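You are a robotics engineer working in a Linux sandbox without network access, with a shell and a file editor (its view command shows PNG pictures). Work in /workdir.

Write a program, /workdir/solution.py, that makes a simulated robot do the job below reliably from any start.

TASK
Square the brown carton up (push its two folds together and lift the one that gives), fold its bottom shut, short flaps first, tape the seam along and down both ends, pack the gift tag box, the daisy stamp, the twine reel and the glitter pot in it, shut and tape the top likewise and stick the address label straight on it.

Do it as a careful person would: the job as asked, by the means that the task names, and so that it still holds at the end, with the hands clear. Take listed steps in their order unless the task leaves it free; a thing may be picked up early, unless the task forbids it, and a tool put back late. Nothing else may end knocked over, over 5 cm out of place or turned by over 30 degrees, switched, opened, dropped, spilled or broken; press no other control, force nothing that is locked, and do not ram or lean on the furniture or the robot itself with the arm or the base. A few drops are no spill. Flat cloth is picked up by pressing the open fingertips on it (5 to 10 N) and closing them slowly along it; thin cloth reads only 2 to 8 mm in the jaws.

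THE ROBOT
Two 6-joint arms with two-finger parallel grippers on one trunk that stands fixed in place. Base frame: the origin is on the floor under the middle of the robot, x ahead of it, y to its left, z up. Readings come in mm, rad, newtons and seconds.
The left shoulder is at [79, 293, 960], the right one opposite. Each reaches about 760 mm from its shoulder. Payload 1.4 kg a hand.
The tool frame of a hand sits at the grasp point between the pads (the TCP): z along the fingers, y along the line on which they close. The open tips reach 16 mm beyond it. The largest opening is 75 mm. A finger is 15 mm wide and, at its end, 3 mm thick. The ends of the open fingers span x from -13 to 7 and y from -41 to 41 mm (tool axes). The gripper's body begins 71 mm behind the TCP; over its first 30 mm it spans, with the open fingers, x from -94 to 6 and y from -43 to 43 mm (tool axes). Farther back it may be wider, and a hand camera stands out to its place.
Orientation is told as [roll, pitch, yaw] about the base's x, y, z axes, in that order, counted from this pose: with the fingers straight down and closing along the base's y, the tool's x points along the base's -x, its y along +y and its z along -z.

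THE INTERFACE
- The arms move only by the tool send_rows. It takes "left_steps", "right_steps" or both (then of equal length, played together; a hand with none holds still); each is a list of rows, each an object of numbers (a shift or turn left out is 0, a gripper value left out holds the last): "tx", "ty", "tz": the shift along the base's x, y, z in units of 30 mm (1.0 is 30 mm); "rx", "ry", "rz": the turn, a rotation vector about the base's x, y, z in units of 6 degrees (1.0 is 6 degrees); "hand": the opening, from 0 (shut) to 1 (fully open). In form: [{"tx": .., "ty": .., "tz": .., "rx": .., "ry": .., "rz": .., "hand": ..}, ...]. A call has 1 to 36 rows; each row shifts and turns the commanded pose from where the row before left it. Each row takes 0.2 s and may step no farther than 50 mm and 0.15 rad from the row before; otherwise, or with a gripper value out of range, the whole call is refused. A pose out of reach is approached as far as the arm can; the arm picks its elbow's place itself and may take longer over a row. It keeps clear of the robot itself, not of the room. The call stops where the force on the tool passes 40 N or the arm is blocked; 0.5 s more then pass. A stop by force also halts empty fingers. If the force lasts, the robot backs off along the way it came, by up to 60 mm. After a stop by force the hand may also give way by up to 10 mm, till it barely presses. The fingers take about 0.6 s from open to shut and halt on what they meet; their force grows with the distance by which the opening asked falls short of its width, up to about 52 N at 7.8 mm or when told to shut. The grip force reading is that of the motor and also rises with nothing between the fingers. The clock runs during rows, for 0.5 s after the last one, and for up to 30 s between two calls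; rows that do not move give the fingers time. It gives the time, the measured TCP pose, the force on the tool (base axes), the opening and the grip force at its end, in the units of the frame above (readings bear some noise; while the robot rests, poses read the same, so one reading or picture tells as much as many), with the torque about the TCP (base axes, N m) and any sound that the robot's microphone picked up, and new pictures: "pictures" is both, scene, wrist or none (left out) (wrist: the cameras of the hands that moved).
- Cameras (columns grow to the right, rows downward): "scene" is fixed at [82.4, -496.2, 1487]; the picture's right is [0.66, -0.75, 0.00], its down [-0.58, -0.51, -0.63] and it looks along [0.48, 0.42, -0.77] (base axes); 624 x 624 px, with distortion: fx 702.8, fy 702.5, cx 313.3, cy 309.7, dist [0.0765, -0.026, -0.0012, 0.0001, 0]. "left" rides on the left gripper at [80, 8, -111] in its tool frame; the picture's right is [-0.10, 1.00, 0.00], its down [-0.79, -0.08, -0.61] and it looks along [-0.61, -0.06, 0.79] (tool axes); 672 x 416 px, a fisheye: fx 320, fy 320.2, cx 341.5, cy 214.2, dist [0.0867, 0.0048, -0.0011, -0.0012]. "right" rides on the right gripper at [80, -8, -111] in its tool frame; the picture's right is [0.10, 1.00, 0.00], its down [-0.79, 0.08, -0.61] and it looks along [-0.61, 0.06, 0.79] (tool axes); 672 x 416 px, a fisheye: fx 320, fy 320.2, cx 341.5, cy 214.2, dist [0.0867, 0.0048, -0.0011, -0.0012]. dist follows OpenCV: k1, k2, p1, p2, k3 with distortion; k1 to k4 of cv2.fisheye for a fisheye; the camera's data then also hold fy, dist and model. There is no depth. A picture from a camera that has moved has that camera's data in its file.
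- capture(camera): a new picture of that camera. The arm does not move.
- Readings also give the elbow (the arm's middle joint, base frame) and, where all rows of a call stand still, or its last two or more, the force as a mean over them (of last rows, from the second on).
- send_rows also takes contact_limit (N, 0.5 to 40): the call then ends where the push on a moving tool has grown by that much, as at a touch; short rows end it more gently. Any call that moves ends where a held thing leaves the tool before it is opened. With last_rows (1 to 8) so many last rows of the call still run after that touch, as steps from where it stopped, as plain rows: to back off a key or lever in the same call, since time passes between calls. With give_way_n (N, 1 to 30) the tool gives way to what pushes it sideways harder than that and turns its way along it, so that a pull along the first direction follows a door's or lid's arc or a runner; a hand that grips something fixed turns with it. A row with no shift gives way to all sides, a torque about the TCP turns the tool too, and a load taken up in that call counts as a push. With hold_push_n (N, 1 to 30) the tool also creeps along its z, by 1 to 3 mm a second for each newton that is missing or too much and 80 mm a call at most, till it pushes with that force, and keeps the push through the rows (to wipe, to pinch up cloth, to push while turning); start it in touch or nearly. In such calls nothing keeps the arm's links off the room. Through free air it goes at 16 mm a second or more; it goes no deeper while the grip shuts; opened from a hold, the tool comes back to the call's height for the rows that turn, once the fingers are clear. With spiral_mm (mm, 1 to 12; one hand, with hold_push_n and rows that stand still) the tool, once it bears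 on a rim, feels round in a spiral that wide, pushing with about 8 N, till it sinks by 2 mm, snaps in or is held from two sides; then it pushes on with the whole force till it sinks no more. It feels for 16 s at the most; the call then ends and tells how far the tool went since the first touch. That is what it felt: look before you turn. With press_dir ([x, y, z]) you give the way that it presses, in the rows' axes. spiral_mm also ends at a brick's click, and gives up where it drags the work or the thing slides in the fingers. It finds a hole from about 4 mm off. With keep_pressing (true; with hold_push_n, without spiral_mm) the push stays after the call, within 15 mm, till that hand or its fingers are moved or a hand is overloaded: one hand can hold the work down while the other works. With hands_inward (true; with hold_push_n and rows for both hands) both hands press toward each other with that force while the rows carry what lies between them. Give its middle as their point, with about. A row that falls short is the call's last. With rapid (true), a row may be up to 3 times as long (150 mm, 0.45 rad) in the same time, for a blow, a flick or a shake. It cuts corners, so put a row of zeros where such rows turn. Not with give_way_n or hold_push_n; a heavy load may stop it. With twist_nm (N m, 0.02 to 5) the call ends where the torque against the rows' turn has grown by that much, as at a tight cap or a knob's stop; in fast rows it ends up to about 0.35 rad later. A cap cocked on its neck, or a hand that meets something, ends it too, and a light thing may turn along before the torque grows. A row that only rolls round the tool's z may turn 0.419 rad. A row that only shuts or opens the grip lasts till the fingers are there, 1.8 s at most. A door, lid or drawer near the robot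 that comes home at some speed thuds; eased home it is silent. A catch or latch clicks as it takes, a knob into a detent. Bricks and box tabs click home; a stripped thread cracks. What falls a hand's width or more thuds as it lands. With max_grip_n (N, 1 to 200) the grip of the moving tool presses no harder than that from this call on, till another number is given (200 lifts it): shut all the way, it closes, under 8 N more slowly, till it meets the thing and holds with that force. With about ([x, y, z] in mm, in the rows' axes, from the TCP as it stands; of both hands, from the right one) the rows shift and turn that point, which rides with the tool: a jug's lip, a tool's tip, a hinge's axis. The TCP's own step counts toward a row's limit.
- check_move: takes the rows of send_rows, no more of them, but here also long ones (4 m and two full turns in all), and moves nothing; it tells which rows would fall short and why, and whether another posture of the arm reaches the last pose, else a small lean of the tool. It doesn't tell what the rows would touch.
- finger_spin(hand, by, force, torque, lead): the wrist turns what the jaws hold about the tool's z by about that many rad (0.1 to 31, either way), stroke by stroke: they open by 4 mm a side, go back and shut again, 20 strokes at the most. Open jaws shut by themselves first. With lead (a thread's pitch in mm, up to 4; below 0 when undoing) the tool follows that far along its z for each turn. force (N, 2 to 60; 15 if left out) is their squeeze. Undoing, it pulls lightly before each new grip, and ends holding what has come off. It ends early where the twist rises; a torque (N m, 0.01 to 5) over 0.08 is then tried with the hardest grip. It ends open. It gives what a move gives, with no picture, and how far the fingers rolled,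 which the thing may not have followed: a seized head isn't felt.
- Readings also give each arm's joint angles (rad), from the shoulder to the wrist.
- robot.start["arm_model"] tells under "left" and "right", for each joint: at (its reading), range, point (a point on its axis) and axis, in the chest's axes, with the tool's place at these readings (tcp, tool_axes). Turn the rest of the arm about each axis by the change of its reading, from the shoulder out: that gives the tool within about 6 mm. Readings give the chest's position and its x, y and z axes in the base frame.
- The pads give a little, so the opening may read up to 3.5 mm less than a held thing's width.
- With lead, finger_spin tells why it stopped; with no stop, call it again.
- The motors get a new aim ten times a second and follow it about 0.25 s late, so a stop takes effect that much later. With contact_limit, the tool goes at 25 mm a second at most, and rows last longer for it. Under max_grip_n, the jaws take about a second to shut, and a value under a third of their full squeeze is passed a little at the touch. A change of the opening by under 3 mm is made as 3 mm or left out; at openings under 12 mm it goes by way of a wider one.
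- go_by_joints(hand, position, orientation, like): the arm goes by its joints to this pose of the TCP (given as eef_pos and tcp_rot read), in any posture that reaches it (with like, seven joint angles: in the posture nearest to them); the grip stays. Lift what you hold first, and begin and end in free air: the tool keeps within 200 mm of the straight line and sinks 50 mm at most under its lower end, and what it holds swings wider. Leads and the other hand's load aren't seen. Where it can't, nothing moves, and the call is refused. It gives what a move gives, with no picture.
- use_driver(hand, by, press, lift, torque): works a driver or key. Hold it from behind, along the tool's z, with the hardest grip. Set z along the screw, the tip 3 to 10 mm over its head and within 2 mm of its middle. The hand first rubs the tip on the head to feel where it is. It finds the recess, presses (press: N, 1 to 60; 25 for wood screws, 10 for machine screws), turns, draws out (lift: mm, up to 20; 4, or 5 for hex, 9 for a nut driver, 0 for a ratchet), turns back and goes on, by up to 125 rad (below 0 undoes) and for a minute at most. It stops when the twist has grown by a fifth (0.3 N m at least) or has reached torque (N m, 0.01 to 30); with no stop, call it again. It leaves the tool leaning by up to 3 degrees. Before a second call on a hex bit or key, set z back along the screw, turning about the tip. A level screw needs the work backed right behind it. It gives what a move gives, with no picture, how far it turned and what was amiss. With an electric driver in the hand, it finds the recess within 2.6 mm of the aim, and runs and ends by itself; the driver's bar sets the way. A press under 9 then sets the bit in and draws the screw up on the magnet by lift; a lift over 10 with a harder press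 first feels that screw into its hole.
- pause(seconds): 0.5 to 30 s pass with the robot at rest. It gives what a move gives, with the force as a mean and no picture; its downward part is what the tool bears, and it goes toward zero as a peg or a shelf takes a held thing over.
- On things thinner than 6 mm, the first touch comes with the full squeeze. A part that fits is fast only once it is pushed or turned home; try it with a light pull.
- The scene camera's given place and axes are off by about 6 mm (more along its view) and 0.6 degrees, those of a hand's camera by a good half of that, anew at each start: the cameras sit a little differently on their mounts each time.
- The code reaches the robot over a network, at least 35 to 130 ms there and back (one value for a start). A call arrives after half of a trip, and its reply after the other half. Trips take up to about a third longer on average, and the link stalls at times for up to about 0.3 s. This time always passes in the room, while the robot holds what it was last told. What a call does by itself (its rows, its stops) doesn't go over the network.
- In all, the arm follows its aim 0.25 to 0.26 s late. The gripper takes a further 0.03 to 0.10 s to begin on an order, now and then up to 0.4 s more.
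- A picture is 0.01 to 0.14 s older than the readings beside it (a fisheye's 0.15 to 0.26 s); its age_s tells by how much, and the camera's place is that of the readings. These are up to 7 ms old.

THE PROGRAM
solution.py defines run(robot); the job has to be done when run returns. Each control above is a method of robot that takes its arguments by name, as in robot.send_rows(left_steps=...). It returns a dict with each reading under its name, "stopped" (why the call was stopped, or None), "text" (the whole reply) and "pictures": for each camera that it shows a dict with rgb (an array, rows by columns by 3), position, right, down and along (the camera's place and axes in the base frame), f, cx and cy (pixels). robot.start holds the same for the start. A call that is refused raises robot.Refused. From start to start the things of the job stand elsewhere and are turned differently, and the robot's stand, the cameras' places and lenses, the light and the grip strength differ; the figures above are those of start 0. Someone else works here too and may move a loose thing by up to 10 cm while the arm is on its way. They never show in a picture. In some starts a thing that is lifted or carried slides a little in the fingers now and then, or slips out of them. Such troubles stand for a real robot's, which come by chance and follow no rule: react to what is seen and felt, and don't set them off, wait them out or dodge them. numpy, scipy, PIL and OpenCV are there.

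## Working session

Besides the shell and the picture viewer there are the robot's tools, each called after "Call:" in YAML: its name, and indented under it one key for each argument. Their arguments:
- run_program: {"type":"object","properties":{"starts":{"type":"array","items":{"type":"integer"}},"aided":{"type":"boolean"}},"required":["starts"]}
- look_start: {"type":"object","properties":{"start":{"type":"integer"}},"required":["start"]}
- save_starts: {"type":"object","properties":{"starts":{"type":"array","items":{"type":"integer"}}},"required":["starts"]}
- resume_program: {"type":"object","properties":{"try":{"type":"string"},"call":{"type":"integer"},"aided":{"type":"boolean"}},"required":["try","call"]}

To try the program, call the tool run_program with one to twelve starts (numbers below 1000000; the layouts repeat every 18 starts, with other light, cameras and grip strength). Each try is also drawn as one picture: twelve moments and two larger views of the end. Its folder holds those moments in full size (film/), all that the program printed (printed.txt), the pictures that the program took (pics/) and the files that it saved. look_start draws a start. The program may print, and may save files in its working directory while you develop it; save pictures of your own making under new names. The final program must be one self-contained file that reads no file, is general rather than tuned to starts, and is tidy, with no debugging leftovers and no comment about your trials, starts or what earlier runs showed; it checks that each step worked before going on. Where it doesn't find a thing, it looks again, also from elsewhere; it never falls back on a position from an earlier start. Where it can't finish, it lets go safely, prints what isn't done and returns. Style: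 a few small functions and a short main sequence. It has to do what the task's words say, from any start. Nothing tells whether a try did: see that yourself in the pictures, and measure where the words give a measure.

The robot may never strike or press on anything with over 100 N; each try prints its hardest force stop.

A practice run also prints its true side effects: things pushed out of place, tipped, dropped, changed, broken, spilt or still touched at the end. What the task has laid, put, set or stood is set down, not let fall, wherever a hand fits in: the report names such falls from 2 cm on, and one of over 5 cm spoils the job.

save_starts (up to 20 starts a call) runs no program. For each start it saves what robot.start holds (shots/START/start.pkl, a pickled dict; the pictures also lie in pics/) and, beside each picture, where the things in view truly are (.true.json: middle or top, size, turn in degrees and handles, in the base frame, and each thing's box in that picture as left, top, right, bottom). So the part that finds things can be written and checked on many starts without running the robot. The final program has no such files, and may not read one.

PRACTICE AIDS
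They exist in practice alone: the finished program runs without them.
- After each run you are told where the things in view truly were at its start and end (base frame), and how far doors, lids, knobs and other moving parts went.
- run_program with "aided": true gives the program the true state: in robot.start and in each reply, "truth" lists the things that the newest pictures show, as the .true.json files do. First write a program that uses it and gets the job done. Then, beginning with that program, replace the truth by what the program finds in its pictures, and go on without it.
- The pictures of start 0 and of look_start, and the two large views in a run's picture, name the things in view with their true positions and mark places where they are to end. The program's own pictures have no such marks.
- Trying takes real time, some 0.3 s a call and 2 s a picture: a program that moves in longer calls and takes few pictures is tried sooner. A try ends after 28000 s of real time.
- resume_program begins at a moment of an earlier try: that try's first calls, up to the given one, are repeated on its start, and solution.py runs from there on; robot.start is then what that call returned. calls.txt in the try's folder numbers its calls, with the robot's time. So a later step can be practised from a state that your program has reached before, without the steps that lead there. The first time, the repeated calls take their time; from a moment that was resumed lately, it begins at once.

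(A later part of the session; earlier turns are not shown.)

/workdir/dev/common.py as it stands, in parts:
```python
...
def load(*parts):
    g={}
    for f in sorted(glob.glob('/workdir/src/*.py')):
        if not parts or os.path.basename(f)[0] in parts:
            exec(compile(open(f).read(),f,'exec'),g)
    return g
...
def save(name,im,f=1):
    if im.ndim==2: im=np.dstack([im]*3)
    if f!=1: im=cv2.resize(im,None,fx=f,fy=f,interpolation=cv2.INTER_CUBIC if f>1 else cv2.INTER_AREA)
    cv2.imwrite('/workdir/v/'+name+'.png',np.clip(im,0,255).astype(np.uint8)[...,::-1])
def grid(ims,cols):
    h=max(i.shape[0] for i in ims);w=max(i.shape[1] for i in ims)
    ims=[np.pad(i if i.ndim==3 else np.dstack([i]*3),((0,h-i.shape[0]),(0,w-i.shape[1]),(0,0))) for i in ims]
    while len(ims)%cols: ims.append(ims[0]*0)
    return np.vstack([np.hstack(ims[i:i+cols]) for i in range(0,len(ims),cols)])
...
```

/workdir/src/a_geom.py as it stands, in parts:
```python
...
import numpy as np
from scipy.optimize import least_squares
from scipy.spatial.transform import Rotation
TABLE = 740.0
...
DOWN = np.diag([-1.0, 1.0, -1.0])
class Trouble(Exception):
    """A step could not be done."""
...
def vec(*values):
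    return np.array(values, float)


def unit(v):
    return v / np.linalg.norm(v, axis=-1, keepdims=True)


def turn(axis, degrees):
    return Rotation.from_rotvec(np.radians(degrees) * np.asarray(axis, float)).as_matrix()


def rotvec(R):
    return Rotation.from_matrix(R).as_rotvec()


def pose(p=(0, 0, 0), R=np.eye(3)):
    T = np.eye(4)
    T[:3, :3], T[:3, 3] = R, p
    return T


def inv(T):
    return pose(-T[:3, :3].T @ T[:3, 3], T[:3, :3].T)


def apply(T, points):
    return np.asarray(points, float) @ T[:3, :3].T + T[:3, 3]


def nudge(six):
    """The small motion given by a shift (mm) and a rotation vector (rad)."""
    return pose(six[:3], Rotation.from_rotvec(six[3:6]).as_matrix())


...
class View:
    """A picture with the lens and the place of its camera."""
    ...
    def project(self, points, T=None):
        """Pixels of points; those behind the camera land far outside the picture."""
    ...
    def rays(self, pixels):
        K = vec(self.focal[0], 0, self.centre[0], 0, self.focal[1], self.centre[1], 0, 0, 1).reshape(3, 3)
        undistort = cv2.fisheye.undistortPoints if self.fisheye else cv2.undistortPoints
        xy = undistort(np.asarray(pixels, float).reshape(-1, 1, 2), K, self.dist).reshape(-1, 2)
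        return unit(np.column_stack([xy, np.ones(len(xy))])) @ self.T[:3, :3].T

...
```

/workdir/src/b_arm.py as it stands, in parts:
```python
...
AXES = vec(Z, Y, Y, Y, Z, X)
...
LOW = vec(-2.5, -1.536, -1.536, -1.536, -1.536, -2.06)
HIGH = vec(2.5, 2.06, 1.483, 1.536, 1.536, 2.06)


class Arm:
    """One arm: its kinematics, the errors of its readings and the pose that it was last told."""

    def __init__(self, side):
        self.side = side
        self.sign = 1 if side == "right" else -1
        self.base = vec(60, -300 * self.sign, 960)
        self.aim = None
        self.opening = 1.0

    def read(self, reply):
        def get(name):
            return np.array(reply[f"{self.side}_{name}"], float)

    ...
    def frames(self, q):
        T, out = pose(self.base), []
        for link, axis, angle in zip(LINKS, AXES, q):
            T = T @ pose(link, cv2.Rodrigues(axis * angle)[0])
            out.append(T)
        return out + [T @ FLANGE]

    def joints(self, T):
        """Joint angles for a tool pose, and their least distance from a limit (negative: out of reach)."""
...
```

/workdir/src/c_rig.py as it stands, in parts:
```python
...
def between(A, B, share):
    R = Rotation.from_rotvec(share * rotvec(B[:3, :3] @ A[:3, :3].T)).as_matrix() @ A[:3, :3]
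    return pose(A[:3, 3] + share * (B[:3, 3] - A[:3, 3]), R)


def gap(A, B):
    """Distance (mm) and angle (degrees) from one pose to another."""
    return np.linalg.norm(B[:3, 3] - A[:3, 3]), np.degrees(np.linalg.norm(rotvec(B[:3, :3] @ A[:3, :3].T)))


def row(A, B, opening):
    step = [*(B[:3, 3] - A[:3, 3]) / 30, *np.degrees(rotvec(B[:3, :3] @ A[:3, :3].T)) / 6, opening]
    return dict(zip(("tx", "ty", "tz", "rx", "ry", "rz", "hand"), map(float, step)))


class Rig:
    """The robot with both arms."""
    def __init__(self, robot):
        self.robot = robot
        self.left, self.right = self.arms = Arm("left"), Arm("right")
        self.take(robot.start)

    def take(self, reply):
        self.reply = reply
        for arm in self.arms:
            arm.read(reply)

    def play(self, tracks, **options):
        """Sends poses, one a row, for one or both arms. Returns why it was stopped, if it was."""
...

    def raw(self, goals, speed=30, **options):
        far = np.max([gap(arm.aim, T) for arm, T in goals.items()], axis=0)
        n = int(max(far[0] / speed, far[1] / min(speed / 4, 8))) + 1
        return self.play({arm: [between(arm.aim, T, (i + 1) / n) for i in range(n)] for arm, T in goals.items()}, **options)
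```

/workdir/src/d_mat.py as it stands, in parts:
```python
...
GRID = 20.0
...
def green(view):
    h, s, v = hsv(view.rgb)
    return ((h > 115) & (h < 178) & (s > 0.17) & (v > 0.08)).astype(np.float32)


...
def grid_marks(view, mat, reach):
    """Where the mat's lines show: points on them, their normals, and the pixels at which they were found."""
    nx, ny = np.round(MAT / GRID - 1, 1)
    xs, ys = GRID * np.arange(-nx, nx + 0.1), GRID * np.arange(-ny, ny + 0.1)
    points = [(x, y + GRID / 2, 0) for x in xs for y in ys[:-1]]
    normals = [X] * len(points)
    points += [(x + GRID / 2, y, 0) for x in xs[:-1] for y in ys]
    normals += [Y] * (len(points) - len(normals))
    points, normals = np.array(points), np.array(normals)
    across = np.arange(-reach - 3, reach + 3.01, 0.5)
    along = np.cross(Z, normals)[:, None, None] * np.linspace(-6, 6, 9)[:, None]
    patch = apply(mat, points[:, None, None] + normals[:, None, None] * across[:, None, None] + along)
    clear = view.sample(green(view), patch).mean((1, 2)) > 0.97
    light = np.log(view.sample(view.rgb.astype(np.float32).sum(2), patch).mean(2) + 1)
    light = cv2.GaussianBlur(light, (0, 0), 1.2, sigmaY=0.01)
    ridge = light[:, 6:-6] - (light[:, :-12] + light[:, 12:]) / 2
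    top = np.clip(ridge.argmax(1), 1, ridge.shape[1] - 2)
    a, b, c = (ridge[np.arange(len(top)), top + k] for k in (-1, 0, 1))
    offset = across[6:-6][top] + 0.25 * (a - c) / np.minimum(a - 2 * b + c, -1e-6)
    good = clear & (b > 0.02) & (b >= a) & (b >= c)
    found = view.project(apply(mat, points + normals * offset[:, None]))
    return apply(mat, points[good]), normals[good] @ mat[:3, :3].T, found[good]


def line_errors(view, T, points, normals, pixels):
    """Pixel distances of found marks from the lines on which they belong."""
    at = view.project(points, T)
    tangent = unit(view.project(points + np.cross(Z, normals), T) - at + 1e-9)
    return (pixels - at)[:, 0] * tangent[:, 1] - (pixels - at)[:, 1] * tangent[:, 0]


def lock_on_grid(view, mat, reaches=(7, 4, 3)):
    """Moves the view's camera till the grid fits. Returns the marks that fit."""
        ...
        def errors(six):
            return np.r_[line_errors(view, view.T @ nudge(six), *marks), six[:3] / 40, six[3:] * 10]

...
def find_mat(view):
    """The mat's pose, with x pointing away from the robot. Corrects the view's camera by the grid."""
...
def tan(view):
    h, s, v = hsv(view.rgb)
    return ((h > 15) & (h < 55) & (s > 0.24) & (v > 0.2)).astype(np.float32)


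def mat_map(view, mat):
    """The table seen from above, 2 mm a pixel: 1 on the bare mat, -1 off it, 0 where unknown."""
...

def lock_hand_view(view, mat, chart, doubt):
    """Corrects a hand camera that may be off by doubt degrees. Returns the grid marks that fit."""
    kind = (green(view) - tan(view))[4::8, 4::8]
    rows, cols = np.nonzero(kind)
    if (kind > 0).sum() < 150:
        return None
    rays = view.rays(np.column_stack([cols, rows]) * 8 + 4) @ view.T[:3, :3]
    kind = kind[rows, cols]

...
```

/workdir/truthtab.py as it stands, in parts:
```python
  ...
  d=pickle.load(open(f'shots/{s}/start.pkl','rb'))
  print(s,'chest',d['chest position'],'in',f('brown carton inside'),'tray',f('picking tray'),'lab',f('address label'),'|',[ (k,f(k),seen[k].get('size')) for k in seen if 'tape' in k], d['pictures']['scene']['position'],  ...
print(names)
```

View /workdir/v/a.png

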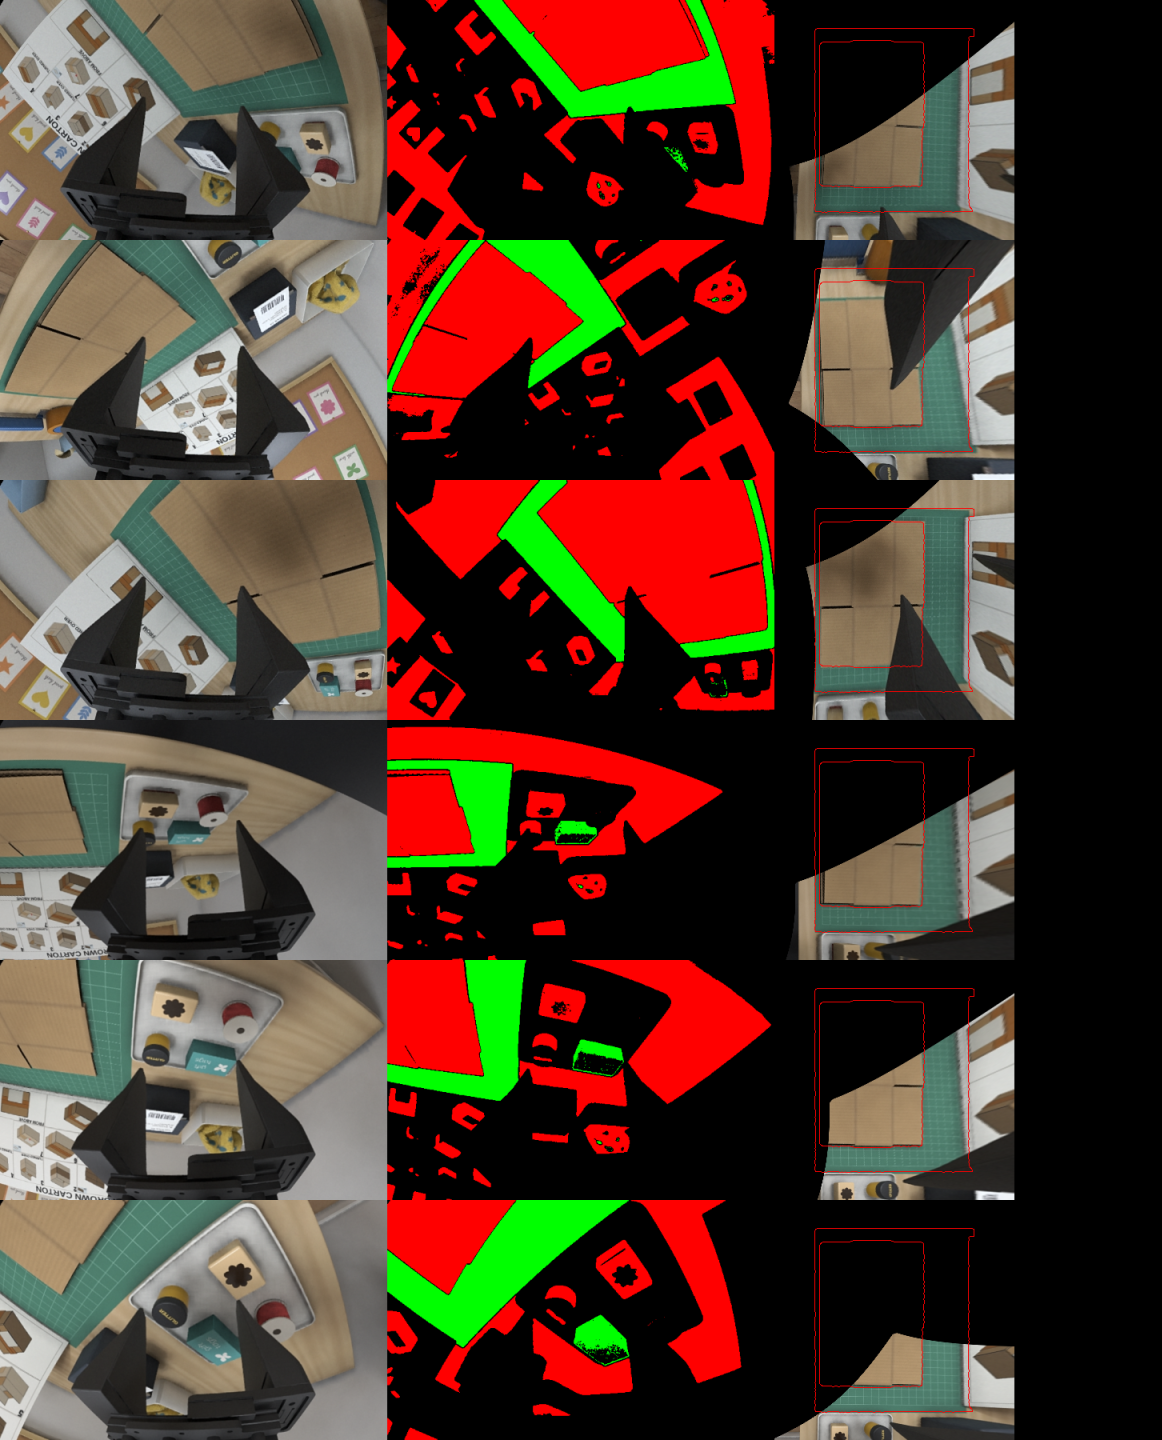

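```bash
cd /workdir/dev; cat > t7.py <<'E'
from common import *
G=load('a','b','c','d');globals().update(G)
M=[0,1.3,0.9,0.46,0.35,0.8];C=vec([0,0,0],[0,0,132],[125,0,55],[60,0,0],[10,0,0],[80,0,0])
def torques(a,q):
    F=a.frames(q)
    cs=[apply(F[i],C[i]) for i in range(6)]
    return np.array([sum(np.cross(cs[i]-F[j][:3,3],-9.81*M[i]*Z)@(F[j][:3,:3]@AXES[j]) for i in range(j,6))/1000 for j in range(6)])
for d in sys.argv[1:]:
  st,out=pickle.load(open(f'/workdir/runs/{d}/cal.pkl','rb'))
  sv=View(st['pictures']['scene']); mat=find_mat(sv); chart=mat_map(sv,mat)
  for side in ('right','left'):
    data=[]
    for o in out:
        if o['side']!=side: continue
        a=Arm(side);a.read(o['reply']);v=View(o['reply']['pictures'][side])
        m=lock_hand_view(v,mat,chart,8)
        if m and line_errors(v,v.T,*m).std()>0.27: m=None
        q=a.joints(a.reading)[0]
        data.append([v,q,torques(a,q),inv(a.reading)@v.told,m,q-a.joints(o['aim'])[0]])
    def cam(p,D):
        v,q,t,mount,m,lag=D
        return nudge(vec(p[18],p[19],p[20],p[21],p[22],0))@a.frames(q+p[:6]+p[12:18]*t+p[23:29]*np.tanh(t/0.03)+p[29:35]*np.sign(lag))[-1]@mount@nudge(p[6:12])
    for name,sd in (('off',[.05]*6+[3]*3+[.006]*3+[1e-6]*6+[5,5,1e-3,1e-6,1e-6]+[1e-6]*12),
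       ('sag',[.05]*6+[3]*3+[.006]*3+[.01]*6+[5,5,1e-3,1e-6,1e-6]+[1e-6]*12),
       ('sag+play',[.05]*6+[3]*3+[.006]*3+[.01]*6+[5,5,3,.01,.01]+[.01]*6+[1e-6]*6),
       ('sag+play+lag',[.05]*6+[3]*3+[.006]*3+[.01]*6+[5,5,3,.01,.01]+[.01]*12)):
        sd=np.array(sd)
        for it in range(2 if name=='off' else 1):
            def res(x):
                return np.concatenate([line_errors(D[0],cam(x*sd,D),*D[4])*0.7 for D in data if D[4]]+[x])
            f=least_squares(res,np.zeros(35),loss='soft_l1');p=f.x*sd
            for D in data:
                D[0].T=cam(p,D); D[4]=lock_on_grid(D[0],mat,(5,3))
        e=[]
        for D in data:
            if D[4]:
                A=cam(p,D)@inv(D[3]);B=D[0].T@inv(D[3]);e.append(np.r_[B[:3,3]-A[:3,3],np.degrees(rotvec(B[:3,:3]@A[:3,:3].T))])
        print(d,side,name,len(e),'rms px',np.sqrt(np.mean(f.fun[:-35]**2)/.49).round(2),'pose rms',np.sqrt(np.mean(np.square(e),0)))
        if name in('sag','sag+play+lag'):print('   off',np.degrees(p[:6]),'mount',p[6:9],np.degrees(p[9:12]),'\n   sag',np.degrees(p[12:18]),'base',p[18:21],np.degrees(p[21:23]),'play',np.degrees(p[23:29]),'lag',np.degrees(p[29:35]))
    print('tq range',np.min([D[2] for D in data],0),np.max([D[2] for D in data],0),'lag',np.degrees(np.abs([D[5] for D in data]).mean(0)),np.degrees(np.mean([D[5] for D in data],0)))
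E
python3 t7.py 004_start16 004_start5
```

```text
004_start16 right off 16 rms px 0.94 pose rms [0.71 1.12 1.19 0.18 0.34 0.15]
004_start16 right sag 16 rms px 0.6 pose rms [0.86 0.79 0.84 0.08 0.26 0.13]
   off [ 0.38 -1.59  0.03 -3.12 -1.2   2.17] mount [ 4.08 -0.48  3.27] [-0.45  0.1   0.01] 
   sag [-0.    0.09  0.12  0.04  0.7   0.  ] base [-21.28  -0.32  -0.  ] [-0. -0.] play [ 0. -0. -0. -0.  0. -0.] lag [ 0. -0.  0. -0. -0.  0.]
004_start16 right sag+play 16 rms px 0.56 pose rms [1.01 1.09 0.66 0.13 0.17 0.19]
004_start16 right sag+play+lag 16 rms px 0.37 pose rms [0.59 0.66 0.35 0.08 0.09 0.12]
   off [ 0.34 -0.32 -0.65 -2.83 -1.24  2.18] mount [ 3.88 -1.49  4.66] [-0.42  0.14  0.02] 
   sag [-0.    0.06  0.06  0.23  0.9   0.  ] base [-15.83   0.49  -1.5 ] [ 0.03 -0.58] play [ 0.   -0.01 -0.03  0.02  0.03  0.  ] lag [0.1  0.01 0.02 0.01 0.02 0.02]
tq range [ 0.    2.96  4.84 -0.09 -0.15 -0.  ] [ 0.   11.85  6.09  0.99  0.36  0.  ] lag [0.24 0.65 0.54 0.35 0.46 0.41] [-0.17 -0.16  0.11  0.02  0.05 -0.09]
004_start16 left off 16 rms px 0.89 pose rms [0.8  1.01 2.34 0.21 0.43 0.2 ]
004_start16 left sag 16 rms px 0.81 pose rms [0.57 0.89 1.98 0.14 0.4  0.17]
   off [ 0.09 -1.31  1.03  1.38  1.73 -2.24] mount [ 6.87 -1.56  0.42] [-0.2  -0.03 -0.17] 
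   sag [ 0.    0.07  0.07  0.24  0.59 -0.  ] base [-2.26 -5.04 -0.  ] [ 0. -0.] play [-0. -0.  0.  0.  0. -0.] lag [ 0.  0. -0.  0. -0. -0.]
004_start16 left sag+play 16 rms px 0.69 pose rms [0.84 0.77 0.78 0.12 0.14 0.16]
004_start16 left sag+play+lag 16 rms px 0.31 pose rms [0.6  0.24 0.46 0.08 0.09 0.09]
   off [-0.14 -0.33  0.14  1.94  1.7  -2.45] mount [ 5.77 -1.49  1.96] [ 0.03  0.03 -0.11] 
   sag [-0.    0.06  0.04  0.31 -0.32 -0.  ] base [10.72 -4.44 -5.1 ] [-0.19 -0.93] play [ 0.   -0.01  0.01  0.05  0.14  0.  ] lag [ 0.13  0.04 -0.01  0.01  0.1   0.05]
tq range [ 0.    4.59  4.48 -0.15 -0.38 -0.  ] [ 0.   12.06  6.08  0.96  0.25  0.  ] lag [0.23 0.78 0.64 0.44 0.47 0.43] [-0.09 -0.14  0.16  0.08 -0.    0.02]
004_start5 right off 16 rms px 0.9 pose rms [5.61 2.88 2.01 0.5  0.52 0.73]
004_start5 right sag 16 rms px 0.86 pose rms [5.12 3.11 2.06 0.49 0.47 0.66]
   off [ 0.91 -3.33  3.53 -1.13 -0.13  1.55] mount [1.17 3.69 2.12] [ 0.4  -0.16 -0.01] 
   sag [-0.    0.12  0.01  0.11  0.79  0.  ] base [ 17.46 -11.47  -0.  ] [-0. -0.] play [-0.  0.  0.  0.  0. -0.] lag [ 0.  0. -0.  0. -0.  0.]
004_start5 right sag+play 16 rms px 0.68 pose rms [0.77 1.05 0.56 0.1  0.08 0.12]
004_start5 right sag+play+lag 16 rms px 0.45 pose rms [0.61 0.55 0.36 0.07 0.07 0.09]
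   off [-0.23  0.32  0.8  -0.08 -0.02  1.37] mount [-0.6   1.22 -0.87] [-0.07 -0.05  0.04] 
   sag [-0.    0.04 -0.1   0.32  0.2   0.  ] base [14.5  -8.18 -0.71] [-0.3  -0.97] play [-0.    0.01  0.03 -0.    0.09 -0.  ] lag [ 0.09  0.04 -0.    0.   -0.01  0.03]
tq range [ 0.   10.44  6.04  0.93 -0.15 -0.  ] [ 0.   13.54  6.39  1.34  0.15  0.  ] lag [0.12 0.99 0.92 0.53 0.41 0.31] [ 0.01 -0.2   0.65 -0.14 -0.07 -0.1 ]
004_start5 left off 16 rms px 0.83 pose rms [0.37 1.26 1.14 0.13 0.22 0.23]
004_start5 left sag 16 rms px 0.61 pose rms [0.52 1.18 1.21 0.19 0.25 0.15]
   off [ 0.21 -2.04  1.39 -0.9  -1.55 -2.32] mount [2.38 1.06 0.14] [-0.1   0.12 -0.13] 
   sag [0.   0.1  0.03 0.06 0.16 0.  ] base [ 5.53  1.09 -0.  ] [-0. -0.] play [ 0. -0.  0. -0.  0. -0.] lag [ 0.  0. -0.  0. -0. -0.]
004_start5 left sag+play 16 rms px 0.51 pose rms [0.46 0.93 0.77 0.09 0.12 0.14]
004_start5 left sag+play+lag 16 rms px 0.38 pose rms [0.38 0.66 0.61 0.09 0.09 0.1 ]
   off [ 0.12  0.25  0.34 -1.   -1.54 -2.43] mount [1.5  0.27 3.04] [0.07 0.23 0.06] 
   sag [0.   0.06 0.01 0.43 0.64 0.  ] base [25.12  1.81 -2.74] [ 0.02 -1.52] play [ 0.    0.01  0.01  0.25  0.14 -0.  ] lag [ 0.08 -0.01 -0.04  0.01  0.01  0.01]
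tq range [ 0.    2.32  4.88  0.01 -0.32 -0.  ] [ 0.   12.07  5.92  0.87  0.45  0.  ] lag [0.25 0.77 0.62 0.51 0.46 0.35] [ 0.1  -0.53  0.51 -0.06 -0.05 -0.01]
```

```bash
cd /workdir; python3 - <<'E'
s=open('src/b_arm.py').read()
s=s.replace('''HIGH = vec(2.5, 2.06, 1.483, 1.536, 1.536, 2.06)
''','''HIGH = vec(2.5, 2.06, 1.483, 1.536, 1.536, 2.06)
MASSES = vec(0, 1.3, 0.9, 0.46, 0.35, 0.8)
CENTRES = vec([0, 0, 0], [0, 0, 132], [125, 0, 55], [60, 0, 0], [10, 0, 0], [80, 0, 0])
SAG = np.radians([0.07, 0.07, 0.06, 0.3, 0.45, 0.45])
# Spread of an arm's unknowns: joint offsets, camera mount, stand, sag.
SPREAD = np.r_[np.radians([1, 1, 1, 2.5, 2.5, 2.5]), [2.5] * 3, [0.005] * 3, 4, 4, 1, [0.003] * 3, SAG * 0.3]
''')
s=s.replace('''        self.opening = 1.0
''','''        self.opening = 1.0
        self.errors = np.zeros(len(SPREAD))
''')
s+='''
    def weight_torques(self, q):
        frames = np.array(self.frames(q)[:6])
        centres = np.einsum("nij,nj->ni", frames[:, :3, :3], CENTRES) + frames[:, :3, 3]
        outer = np.triu(np.ones((6, 6))) * MASSES
        moments = outer @ centres - outer.sum(1)[:, None] * frames[:, :3, 3]
        return np.einsum("ni,nij,nj->n", np.cross(moments, -0.00981 * Z), frames[:, :3, :3], AXES)

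    def true(self, told=None, errors=None):
        """Where the tool really is when it reads the pose told."""
        e = self.errors if errors is None else errors
        q = self.joints(self.reading if told is None else told)[0]
        T = self.frames(q + e[:6] + (SAG + e[18:]) * self.weight_torques(q))[-1]
        return pose(self.base) @ nudge(e[12:18]) @ pose(-self.base) @ T

    def told(self, T):
        """The reading at which the tool really has the pose T."""
        told = T
        for _ in range(3):
            told = told @ inv(self.true(told)) @ T
        return told

    def camera(self, view, reading, errors=None):
        e = self.errors if errors is None else errors
        return self.true(reading, e) @ inv(reading) @ view.told @ nudge(e[6:12])

    def margin(self, T):
        return self.joints(T)[1]

    def bearing(self, p):
        return np.degrees(np.arctan2(p[1] - self.base[1], p[0] - self.base[0]))
'''
open('src/b_arm.py','w').write(s)

s=open('src/d_mat.py').read()
s=s.replace('''    good = clear & (b > 0.02) & (b >= a) & (b >= c)
    found = view.project(apply(mat, points + normals * offset[:, None]))
''','''    found, beside = (view.project(apply(mat, points + normals * (offset[:, None] + k))) for k in (0, GRID))
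    good = clear & (b > 0.02) & (b >= a) & (b >= c) & (np.linalg.norm(found - beside, axis=1) > 7)
''')
s=s[:s.index('def lock_hand_view')]+'''def mat_pixels(view):
    """A sample of the picture: the rays in the camera's axes, and 1 for mat or -1 for wood and card."""
    kind = (green(view) - tan(view))[3::6, 3::6]
    rows, cols = np.nonzero(kind)
    return view.rays(np.column_stack([cols, rows]) * 6 + 3) @ view.T[:3, :3], kind[rows, cols]


def chart_values(chart, T, rays):
    """What the chart holds where the rays of a camera at T, in the mat's frame, meet the table."""
    d = rays @ T[:3, :3].T
    hit = (T[:2, 3] + d[:, :2] * T[2, 3] / np.maximum(-d[:, 2:], 0.02) + 500) / 2
    return ndimage.map_coordinates(chart, hit.T[::-1], order=1, mode="nearest")
'''
open('src/d_mat.py','w').write(s)
s=open('src/a_geom.py').read()
s=s.replace("from scipy.optimize","from scipy import ndimage\nfrom scipy.optimize")
open('src/a_geom.py','w').write(s)
E
cat > src/e_cal.py <<'E'


def survey_poses(rig, arm, mount):
    """Hand poses of varied posture from which the camera sees the bare part of the mat."""
    poses = []
    for tilt, swing, roll, height in ((5, 0, 0, 270), (10, 25, 55, 250), (25, -10, 85, 300), (0, -25, 30, 230),
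                                      (30, 0, -10, 330), (5, -25, -55, 250), (20, 15, -85, 290), (0, 25, -30, 230)):
        options = []
        for more in range(0, 50, 5):
            for spot in ((60, 0), (60, 100), (60, -100), (0, 0), (0, 130), (0, -130), (-80, 130), (-80, -130)):
                target = apply(rig.mat, (*spot, 0))
                R = turn(Z, arm.bearing(target)) @ turn(Y, -tilt - more) @ turn(X, swing) @ turn(Z, roll) @ DOWN
                look = R @ mount[:3, :3] @ unit(vec(0, -0.3, 1))
                T = pose(target + look * height / max(-look[2], 0.5) * -1 - R @ mount[:3, 3], R)
                if arm.margin(T) > 0.12 and T[2, 3] > TABLE + 110 and apply(inv(rig.mat), T[:3, 3])[0] < 60 and T[0, 3] > 220:
                    options.append((more + np.hypot(spot[0] - 60, spot[1]) / 8, T))
        if options:
            poses.append(min(options, key=lambda option: option[0])[1])
    return poses


def fit_arm(arm, shots, mat, chart):
    """Fits the arm's errors to its pictures of the mat. Returns how many of them agree with the fit."""
    def cameras(x):
        return [arm.camera(view, reading, x * SPREAD) for view, reading in shots]

    pixels = [mat_pixels(view) for view, _ in shots]
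    x = np.zeros(len(SPREAD))
    for blur in (12, 5, 2):
        soft = cv2.GaussianBlur(chart, (0, 0), blur)

        def mask_errors(x):
            shown = [chart_values(soft, inv(mat) @ T, rays) - kind for T, (rays, kind) in zip(cameras(x), pixels)]
            return np.r_[np.concatenate(shown) / 2, x]

        x = least_squares(mask_errors, x, max_nfev=8).x
    for reach in (8, 5, 3, 3):
        for (view, _), T in zip(shots, cameras(x)):
            view.T = T
        marks = [grid_marks(view, mat, reach) for view, _ in shots]

        def grid_errors(x):
            return [line_errors(view, T, *m) for (view, _), T, m in zip(shots, cameras(x), marks)]

        x = least_squares(lambda x: np.r_[np.concatenate(grid_errors(x)) / 2, x], x, loss="soft_l1", max_nfev=10).x
    arm.errors = x * SPREAD
    return sum(len(e) > 40 and np.median(np.abs(e)) < 1.0 for e in grid_errors(x))


def calibrate(rig):
    """Measures the scene camera and both arms against the mat."""
    rig.park(*rig.arms)
    scene = rig.look()
    rig.mat = find_mat(scene)
    if rig.mat is None:
        raise Trouble("the cutting mat was not found")
    rig.scene_camera = scene.T
    chart = mat_map(scene, rig.mat)
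    for arm in rig.arms:
        mount = inv(arm.reading) @ rig.look(arm).told
        shots = []
        for T in survey_poses(rig, arm, mount):
            rig.move({arm: T}, speed=45)
            shots.append((rig.look(arm), arm.reading))
        agree = fit_arm(arm, shots, rig.mat, chart)
        note(arm.side, len(shots), agree, np.degrees(arm.errors[:6]), arm.errors[6:9], arm.errors[12:15])
        if agree < 4:
            raise Trouble(f"the {arm.side} arm could not be measured against the mat")
        rig.park(arm)
E
python3 - <<'E'
s=open('/workdir/src/c_rig.py').read()
s=s[:s.index('    def raw(')]+'''    def follow(self, paths, speed=30, **options):
        """Moves arms through true poses, as many for each, at speed mm a row."""
        tracks = {arm: [] for arm in paths}
        last = {arm: arm.true(arm.aim) for arm in paths}
        for goals in zip(*paths.values()):
            far = np.max([gap(last[arm], T) for arm, T in zip(paths, goals)], axis=0)
            n = int(max(far[0] / speed, far[1] / min(speed / 3, 7))) + 1
            for arm, T in zip(paths, goals):
                tracks[arm] += [arm.told(between(last[arm], T, (i + 1) / n)) for i in range(n)]
                last[arm] = T
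        for arm in tracks:
            worst = min(tracks[arm], key=arm.margin)
            if arm.margin(worst) < 0:
                note("OUT OF REACH", arm.side, arm.margin(worst), worst[:3, 3], arm.joints(worst)[0])
        return self.play(tracks, **options)

    def move(self, goals, speed=30, **options):
        return self.follow({arm: [T] for arm, T in goals.items()}, speed, **options)

    def settle(self, goals, within=1.5):
        """Brings hands to poses in spite of the joints' friction."""
        for _ in range(4):
            if all(gap(arm.true(), T)[0] < within for arm, T in goals.items()):
                break
            self.play({arm: [arm.aim @ inv(arm.reading) @ arm.told(T)] for arm, T in goals.items()})

    def grip(self, openings, rows=3, **options):
        for arm, opening in openings.items():
            arm.opening = opening
        return self.play({arm: [arm.aim] * rows for arm in openings}, **options)

    def park(self, *arms):
        self.move({arm: pose((270, -arm.sign * 300, 1010), turn(Y, -15) @ DOWN) for arm in arms}, speed=45)

    def look(self, arm=None):
        if arm is None:
            return View(self.robot.capture(camera="scene")["pictures"]["scene"], self.scene_camera)
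        self.take(self.robot.pause(seconds=0.5))
        view = View(self.robot.capture(camera=arm.side)["pictures"][arm.side])
        view.T = arm.camera(view, arm.reading)
        return view
'''
s=s.replace("        self.take(robot.start)\n","        self.mat = self.scene_camera = None\n        self.take(robot.start)\n")
open('/workdir/src/c_rig.py','w').write(s)
E
cat > dev/harness.py <<'E'


# ---- development harness
import pickle, json, os, time, traceback
np.set_printoptions(precision=1, suppress=True, linewidth=200)
LOG = []
class Counted:
    def __init__(self, robot, n=0):
        self._r, self.n, self.start, self.Refused, self.last, self.t = robot, n, robot.start, robot.Refused, robot.start, 0
        self.shots = []
    def __getattr__(self, name):
        f = getattr(self._r, name)
        def g(**kw):
            self.n += 1
            r = f(**kw)
            self.last = r; self.t = r.get('t', self.t)
            with open('trace.txt', 'a') as o:
                o.write(f"{self.n} t={self.t} {name} {[(k, len(v) if 'steps' in k else v) for k, v in kw.items()]} stopped={r.get('stopped')} " + ' '.join(f"{s[0].upper()} {r.get(s+'_eef_pos')} F{r.get(s+'_wrist_force')} w{r.get(s+'_gripper_width')}" for s in ('left', 'right') if s+'_steps' in kw) + ' ' + ' | '.join(l for l in r['text'].split('\n') if any(w in l for w in ('sound', 'short', 'heard', 'micro'))) + '\n')
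            return r
        return g
ROBOT = [None]
def note(*a):
    with open('log.txt', 'a') as o:
        print(f'[{ROBOT[0].n}]', *a, file=o)
def checkpoint(rig, name):
    r, rig.robot = rig.robot, None
    reply, rig.reply = rig.reply, None
    pickle.dump((r.n, rig), open(f'ck_{name}.pkl', 'wb'))
    rig.robot, rig.reply = r, reply
    note('CHECKPOINT', name, 't', r.t)
class Loader(pickle.Unpickler):
    def find_class(self, m, n):
        return globals()[n] if n in globals() and not m.startswith(('numpy', 'scipy')) else super().find_class(m, n)
def begin(robot, ck=None):
    if ck is None:
        ROBOT[0] = Counted(robot)
        return Rig(ROBOT[0])
    n, rig = Loader(open(ck, 'rb')).load()
    rig.robot = ROBOT[0] = Counted(robot, n)
    rig.take(robot.pause(seconds=0.5)); ROBOT[0].n += 1
    return rig
def things(rig):
    return {t['name'].replace('brown carton ', ''): t for t in rig.robot.last.get('truth', [])}
def snap(rig, name, arm=None):
    v = rig.look(arm)
    k = len([f for f in os.listdir('.') if f.startswith('s_') and f.endswith('.png')])
    cv2.imwrite(f's_{k:02d}_{name}.png', v.rgb[..., ::-1])
    T = things(rig)
    pickle.dump(dict(view=v.__dict__, truth=T, arms={a.side: (a.true(), a.q, a.width) for a in rig.arms}), open(f's_{k:02d}_{name}.pkl', 'wb'))
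    c = T.get('brown carton')
    note(name, (c['centre'], c['yaw'], c['tilt']) if c else '', ' '.join(f"{''.join(w[0] for w in n.split()[:2])}{t['now']:.0f}" for n, t in sorted(T.items(), key=lambda i: i[0].split()[1:]) if 'now' in t),
         '| L', rig.left.true()[:3, 3], rig.left.force, 'R', rig.right.true()[:3, 3], rig.right.force)
    return v
E
cat > build.sh <<'E'
#!/bin/bash
# usage: build.sh [experiment file]
cd /workdir; cat src/[a-y]*.py dev/harness.py $1 > solution.py; python3 -m py_compile solution.py
E
cat > dev/e1.py <<'E'

def run(robot):
    rig=begin(robot)
    note(os.getcwd(), os.path.exists('/workdir/dev'))
    calibrate(rig)
    checkpoint(rig,'cal')
    snap(rig,'start')
    R=rig.right
    for k,Rm in enumerate([turn(Y,-60)@DOWN, turn(Y,-60)@DOWN@turn(Z,70), turn(Y,-60)@DOWN@turn(Z,-70),turn(Z,50)@turn(Y,-80)@DOWN@turn(Z,0)]):
        rig.move({R:pose((500,-330,1080),Rm)},speed=45)
        snap(rig,f'g{k}')
    rig.grip({R:0},5)
    snap(rig,'shut');snap(rig,'shutcam',R)
    rig.move({R:pose((500,-330,1080),turn(Y,-60)@DOWN)},speed=45)
    snap(rig,'shut2')
E
./build.sh dev/e1.py
```

```text
(no output)
```

Call:
run_program:
  starts: [16]
  aided: true

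```text
start 16: the program crashed; ended at 79 s after 56 calls; force stops 0; side effects: none; picture: runs/005_start16/film.png
truly, at the start (base frame, mm): brown carton middle [425.0, -140.0, 742.0], turned -90.0 degrees; gift tag box middle [422.0, 160.0, 758.0], turned -90.0 degrees; brown carton inside top [380.0, -140.0, 818.0], turned -90.0 degrees; daisy stamp middle [338.0, 83.0, 756.0], turned -90.0 degrees; twine reel middle [338.0, 167.0, 761.0], turned -90.0 degrees; glitter pot middle [422.0, 75.0, 761.0], turned -90.0 degrees; address label middle [579.0, 105.0, 815.0], turned -90.0 degrees; brown carton left bottom flap middle [340.0, -110.0, 748.0], turned to 0.0 degrees (shut 90.0, open 0.0); brown carton front bottom flap middle [336.0, -140.0, 742.0], turned to 0.0 degrees (shut 90.0, open 0.0); picking tray middle [380.0, 125.0, 746.0], turned -90.0 degrees; brown carton left wall middle [425.0, -110.0, 748.0], turned to 2.0 degrees (shut 90.0, open 0.0); brown carton back bottom flap middle [336.0, -290.0, 751.0], turned to 0.0 degrees (shut 90.0, open 0.0); brown carton left top flap middle [510.0, -110.0, 748.0], turned to 0.0 degrees (shut 90.0, open 0.0); brown carton back wall middle [425.0, -290.0, 751.0], turned to 178.0 degrees (shut 90.0, open 0.0); brown carton front top flap middle [514.0, -140.0, 742.0], turned to 0.0 degrees (shut 90.0, open 0.0); brown carton right bottom flap middle [340.0, -320.0, 744.0], turned to -0.0 degrees (shut 90.0, open 0.0)
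truly, at the end (base frame, mm): brown carton middle [425.0, -140.0, 742.0], turned -90.0 degrees; gift tag box middle [422.0, 160.0, 758.0], turned -90.0 degrees; brown carton inside top [380.0, -140.0, 818.0], turned -90.0 degrees; daisy stamp middle [338.0, 83.0, 756.0], turned -90.0 degrees; twine reel middle [338.0, 167.0, 761.0], turned -90.0 degrees; glitter pot middle [422.0, 75.0, 761.0], turned -90.0 degrees; address label middle [579.0, 105.0, 815.0], turned -90.0 degrees; brown carton back bottom flap middle [336.0, -290.0, 751.0], turned to 0.0 degrees (shut 90.0, open 0.0); brown carton right bottom flap middle [340.0, -320.0, 744.0], turned to -0.0 degrees (shut 90.0, open 0.0); brown carton back wall middle [425.0, -290.0, 751.0], turned to 178.0 degrees (shut 90.0, open 0.0); brown carton right wall middle [425.0, -320.0, 744.0], turned to 2.0 degrees (shut 90.0, open 0.0); brown carton front bottom flap middle [336.0, -140.0, 742.0], turned to 0.0 degrees (shut 90.0, open 0.0); brown carton left bottom flap middle [340.0, -110.0, 748.0], turned to 0.0 degrees (shut 90.0, open 0.0); picking tray middle [380.0, 125.0, 746.0], turned -90.0 degrees; brown carton back top flap middle [514.0, -290.0, 751.0], turned to 0.0 degrees (shut 90.0, open 0.0); brown carton right top flap middle [510.0, -320.0, 744.0], turned to -0.0 degrees (shut 90.0, open 0.0)
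truly, parts that move: brown carton left bottom flap turns from 90 (shut) to 0 (open) degrees: 0 at the start, 0 to 0 on the way, 0 at the end; brown carton front bottom flap turns from 90 (shut) to 0 (open) degrees: 0 at the start, 0 to 0 on the way, 0 at the end; brown carton left wall turns from 90 (shut) to 0 (open) degrees: 2 at the start, 2 to 2 on the way, 2 at the end; brown carton back bottom flap turns from 90 (shut) to 0 (open) degrees: 0 at the start, 0 to 0 on the way, 0 at the end; brown carton left top flap turns from 90 (shut) to 0 (open) degrees: 0 at the start, 0 to 0 on the way, 0 at the end; brown carton back wall turns from 90 (shut) to 0 (open) degrees: 178 at the start, 178 to 178 on the way, 178 at the end; brown carton front top flap turns from 90 (shut) to 0 (open) degrees: 0 at the start, 0 to 0 on the way, 0 at the end; brown carton right bottom flap turns from 90 (shut) to 0 (open) degrees: -0 at the start, -0 to -0 on the way, -0 at the end
Traceback (most recent call last):
  File "solution.py", line 555, in run
    checkpoint(rig,'cal')
    ~~~~~~~~~~^^^^^^^^^^^
  File "solution.py", line 524, in checkpoint
    pickle.dump((r.n, rig), open(f'ck_{name}.pkl', 'wb'))
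    ~~~~~~~~~~~^^^^^^^^^^^^^^^^^^^^^^^^^^^^^^^^^^^^^^^^^^
_pickle.PicklingError: Can't pickle <class '<run_path>.Rig'>: import of module '<run_path>' failed
```

```bash
cd /workdir; cat runs/005_start16/log.txt; python3 - <<'E'
s=open('dev/harness.py').read()
s=s.replace("LOG = []\n","""import sys, types, base64, io
MOD = sys.modules['job'] = types.ModuleType('job')
for _n, _c in list(globals().items()):
    if isinstance(_c, type) and _c.__module__ == __name__:
        _c.__module__ = 'job'; setattr(MOD, _n, _c)
""")
s=s.replace("Loader(open(ck, 'rb')).load()","pickle.loads(base64.b64decode(CK))")
s=s.replace("def begin(robot, ck=None):\n    if ck is None:","def begin(robot):\n    if not CK:")
s=s[:s.index('class Loader')]+s[s.index('def begin'):]
open('dev/harness.py','w').write(s)
E
cat > build.sh <<'E'
#!/bin/bash
# usage: build.sh experiment [checkpoint file]
cd /workdir; cat src/[a-y]*.py dev/harness.py $1 > solution.py
if [ -n "$2" ]; then echo "CK = '$(base64 -w0 $2)'" >> solution.py; grep "CHECKPOINT $(basename $2 .pkl | cut -c4-) " $(dirname $2)/log.txt; else echo "CK = ''" >> solution.py; fi
python3 -m py_compile solution.py
E
./build.sh dev/e1.py
```

```text
[0] /workdir/runs/005_start16 True
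[28] left 8 7 [ 0.3 -1.  -0.3  2.4  2.1 -1.8] [ 4.  -2.5  3. ] [-7.3 -5.5 -4.1]
[55] right 8 8 [-0.6 -0.  -3.6 -0.  -0.7  1.3] [ 5.   3.2 10.9] [-30.6   5.  -12.7]
```

Call:
run_program:
  starts: [16]
  aided: true

```text
start 16: the program ran to its end; ended at 100 s after 71 calls; force stops 0; side effects: none; picture: runs/006_start16/film.png
truly, at the start (base frame, mm): brown carton middle [425.0, -140.0, 742.0], turned -90.0 degrees; gift tag box middle [422.0, 160.0, 758.0], turned -90.0 degrees; brown carton inside top [380.0, -140.0, 818.0], turned -90.0 degrees; daisy stamp middle [338.0, 83.0, 756.0], turned -90.0 degrees; twine reel middle [338.0, 167.0, 761.0], turned -90.0 degrees; glitter pot middle [422.0, 75.0, 761.0], turned -90.0 degrees; address label middle [579.0, 105.0, 815.0], turned -90.0 degrees; brown carton left bottom flap middle [340.0, -110.0, 748.0], turned to 0.0 degrees (shut 90.0, open 0.0); brown carton front bottom flap middle [336.0, -140.0, 742.0], turned to 0.0 degrees (shut 90.0, open 0.0); picking tray middle [380.0, 125.0, 746.0], turned -90.0 degrees; brown carton left wall middle [425.0, -110.0, 748.0], turned to 2.0 degrees (shut 90.0, open 0.0); brown carton back bottom flap middle [336.0, -290.0, 751.0], turned to 0.0 degrees (shut 90.0, open 0.0); brown carton left top flap middle [510.0, -110.0, 748.0], turned to 0.0 degrees (shut 90.0, open 0.0); brown carton back wall middle [425.0, -290.0, 751.0], turned to 178.0 degrees (shut 90.0, open 0.0); brown carton front top flap middle [514.0, -140.0, 742.0], turned to 0.0 degrees (shut 90.0, open 0.0); brown carton right bottom flap middle [340.0, -320.0, 744.0], turned to -0.0 degrees (shut 90.0, open 0.0)
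truly, at the end (base frame, mm): brown carton middle [425.0, -140.0, 742.0], turned -90.0 degrees; gift tag box middle [422.0, 160.0, 758.0], turned -90.0 degrees; brown carton inside top [380.0, -140.0, 818.0], turned -90.0 degrees; daisy stamp middle [338.0, 83.0, 756.0], turned -90.0 degrees; twine reel middle [338.0, 167.0, 761.0], turned -90.0 degrees; glitter pot middle [422.0, 75.0, 761.0], turned -90.0 degrees; address label middle [579.0, 105.0, 815.0], turned -90.0 degrees; brown carton back top flap middle [514.0, -290.0, 751.0], turned to 0.0 degrees (shut 90.0, open 0.0); brown carton right top flap middle [510.0, -320.0, 744.0], turned to -0.0 degrees (shut 90.0, open 0.0); picking tray middle [380.0, 125.0, 746.0], turned -90.0 degrees; brown carton back wall middle [425.0, -290.0, 751.0], turned to 178.0 degrees (shut 90.0, open 0.0); brown carton right wall middle [425.0, -320.0, 744.0], turned to 2.0 degrees (shut 90.0, open 0.0); blue tape gun middle [455.0, -525.0, 769.0], turned 0.0 degrees; brown carton back bottom flap middle [336.0, -290.0, 751.0], turned to 0.0 degrees (shut 90.0, open 0.0); brown carton right bottom flap middle [340.0, -320.0, 744.0], turned to -0.0 degrees (shut 90.0, open 0.0); carton leaflet middle [765.0, -195.0, 873.0], turned -90.0 degrees
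truly, parts that move: brown carton left bottom flap turns from 90 (shut) to 0 (open) degrees: 0 at the start, 0 to 0 on the way, 0 at the end; brown carton front bottom flap turns from 90 (shut) to 0 (open) degrees: 0 at the start, 0 to 0 on the way, 0 at the end; brown carton left wall turns from 90 (shut) to 0 (open) degrees: 2 at the start, 2 to 2 on the way, 2 at the end; brown carton back bottom flap turns from 90 (shut) to 0 (open) degrees: 0 at the start, 0 to 0 on the way, 0 at the end; brown carton left top flap turns from 90 (shut) to 0 (open) degrees: 0 at the start, 0 to 0 on the way, 0 at the end; brown carton back wall turns from 90 (shut) to 0 (open) degrees: 178 at the start, 178 to 178 on the way, 178 at the end; brown carton front top flap turns from 90 (shut) to 0 (open) degrees: 0 at the start, 0 to 0 on the way, 0 at the end; brown carton right bottom flap turns from 90 (shut) to 0 (open) degrees: -0 at the start, -0 to -0 on the way, -0 at the end
```

```bash
cd /workdir/dev; cat > t8.py <<'E'
from common import *
G=load('a','b','c','d','e');globals().update(G)
sets={}
for d in ['004_start16','004_start5']:
  st,out=pickle.load(open(f'/workdir/runs/{d}/cal.pkl','rb'))
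  sv=View(st['pictures']['scene']); mat=find_mat(sv); chart=mat_map(sv,mat)
  for side in ('right','left'):
    shots=[];aims=[]
    for o in out:
        if o['side']!=side: continue
        a=Arm(side);a.read(o['reply']);shots.append((View(o['reply']['pictures'][side]),a.reading));aims.append(o['aim'])
    n=fit_arm(a,shots,mat,chart)
    print(d,side,n,np.degrees(a.errors[:6]),a.errors[6:9],a.errors[12:15])
    L=[]
    for (v,r),aim in zip(shots,aims):
        m=lock_on_grid(v,mat,(5,3,3))
        if m and line_errors(v,v.T,*m).std()<0.3 and len(m[0])>100:
            T=v.T@inv(inv(r)@v.told)
            print('   ',len(m[0]),line_errors(v,v.T,*m).std().round(2),r[:3,3],'dp',T[:3,3]-r[:3,3],'dr',np.degrees(rotvec(T[:3,:3]@r[:3,:3].T))) if side=='right' and d[-2:]=='16' else 0
            L.append((r,v.told,v.T,aim))
    sets[d,side]=L
pickle.dump(sets,open('calsets.pkl','wb'))
E
python3 t8.py; cd ..; python3 -c "
import sys;sys.path.insert(0,'dev')
from common import *
ims=[cv2.imread(f)[...,::-1] for f in sorted(glob.glob('runs/006_start16/s_*.png'))]
save('a',grid([ims[i][:420,100:] for i in (1,2,3,4,5,7)],3),1.1)"
```

```text
004_start16 right 14 [-0.54 -0.51 -2.05 -0.59  0.95  1.44] [9.26 4.45 2.16] [-18.43  -3.85  -9.16]
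    143 0.23 [ 310.9 -205.   957.7] dp [-28.14   3.57   8.7 ] dr [ 0.46 -3.42 -1.99]
    247 0.17 [ 378.2 -192.7  926. ] dp [-13.41   6.     6.77] dr [ 1.16 -2.97 -2.19]
    189 0.17 [354.8 -96.4 885.5] dp [-16.48  12.91   0.67] dr [ 3.48 -3.48 -1.44]
    198 0.11 [ 461.1 -180.8  853.7] dp [-12.35  10.45  -5.38] dr [ 0.64 -4.63 -1.37]
    197 0.1 [ 496.9 -305.4  835.6] dp [-5.23  3.46  4.  ] dr [-0.39 -3.88 -1.92]
    191 0.1 [ 495.5 -244.4  836.6] dp [-4.97  2.87  5.02] dr [ 0.27 -4.34 -1.94]
    230 0.18 [ 382.4 -241.3  904.9] dp [-6.32  4.95  1.99] dr [-0.12 -3.97 -1.84]
    198 0.15 [ 386.5 -209.   900.7] dp [-26.43   4.76   7.87] dr [ 1.05 -4.09 -2.04]
    225 0.15 [ 419.5 -266.9  912.4] dp [-25.01   3.34   4.26] dr [-0.23 -4.1  -1.85]
    150 0.15 [ 415.8 -345.4  847.9] dp [-4.16  0.89  3.75] dr [-0.7  -4.01 -1.8 ]
    229 0.11 [ 532.2 -252.5  877.3] dp [-10.77   6.59  -1.62] dr [ 0.24 -4.17 -1.96]
    217 0.17 [ 444.  -309.7  895.9] dp [-12.8    6.72   2.01] dr [ 0.52 -3.84 -1.73]
004_start16 left 13 [ 0.44  1.97 -0.24  1.49  1.52 -1.82] [6.68 0.27 1.1 ] [-9.81 -8.94  3.19]
004_start5 right 16 [ 0.27 -0.94  1.51 -0.85  0.    1.81] [-1.4   2.    0.89] [ 3.41 -6.64  0.46]
004_start5 left 15 [ 0.16 -0.47  0.79 -0.9  -1.54 -2.42] [1.91 0.73 1.97] [ 2.03  1.48 -1.34]
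```

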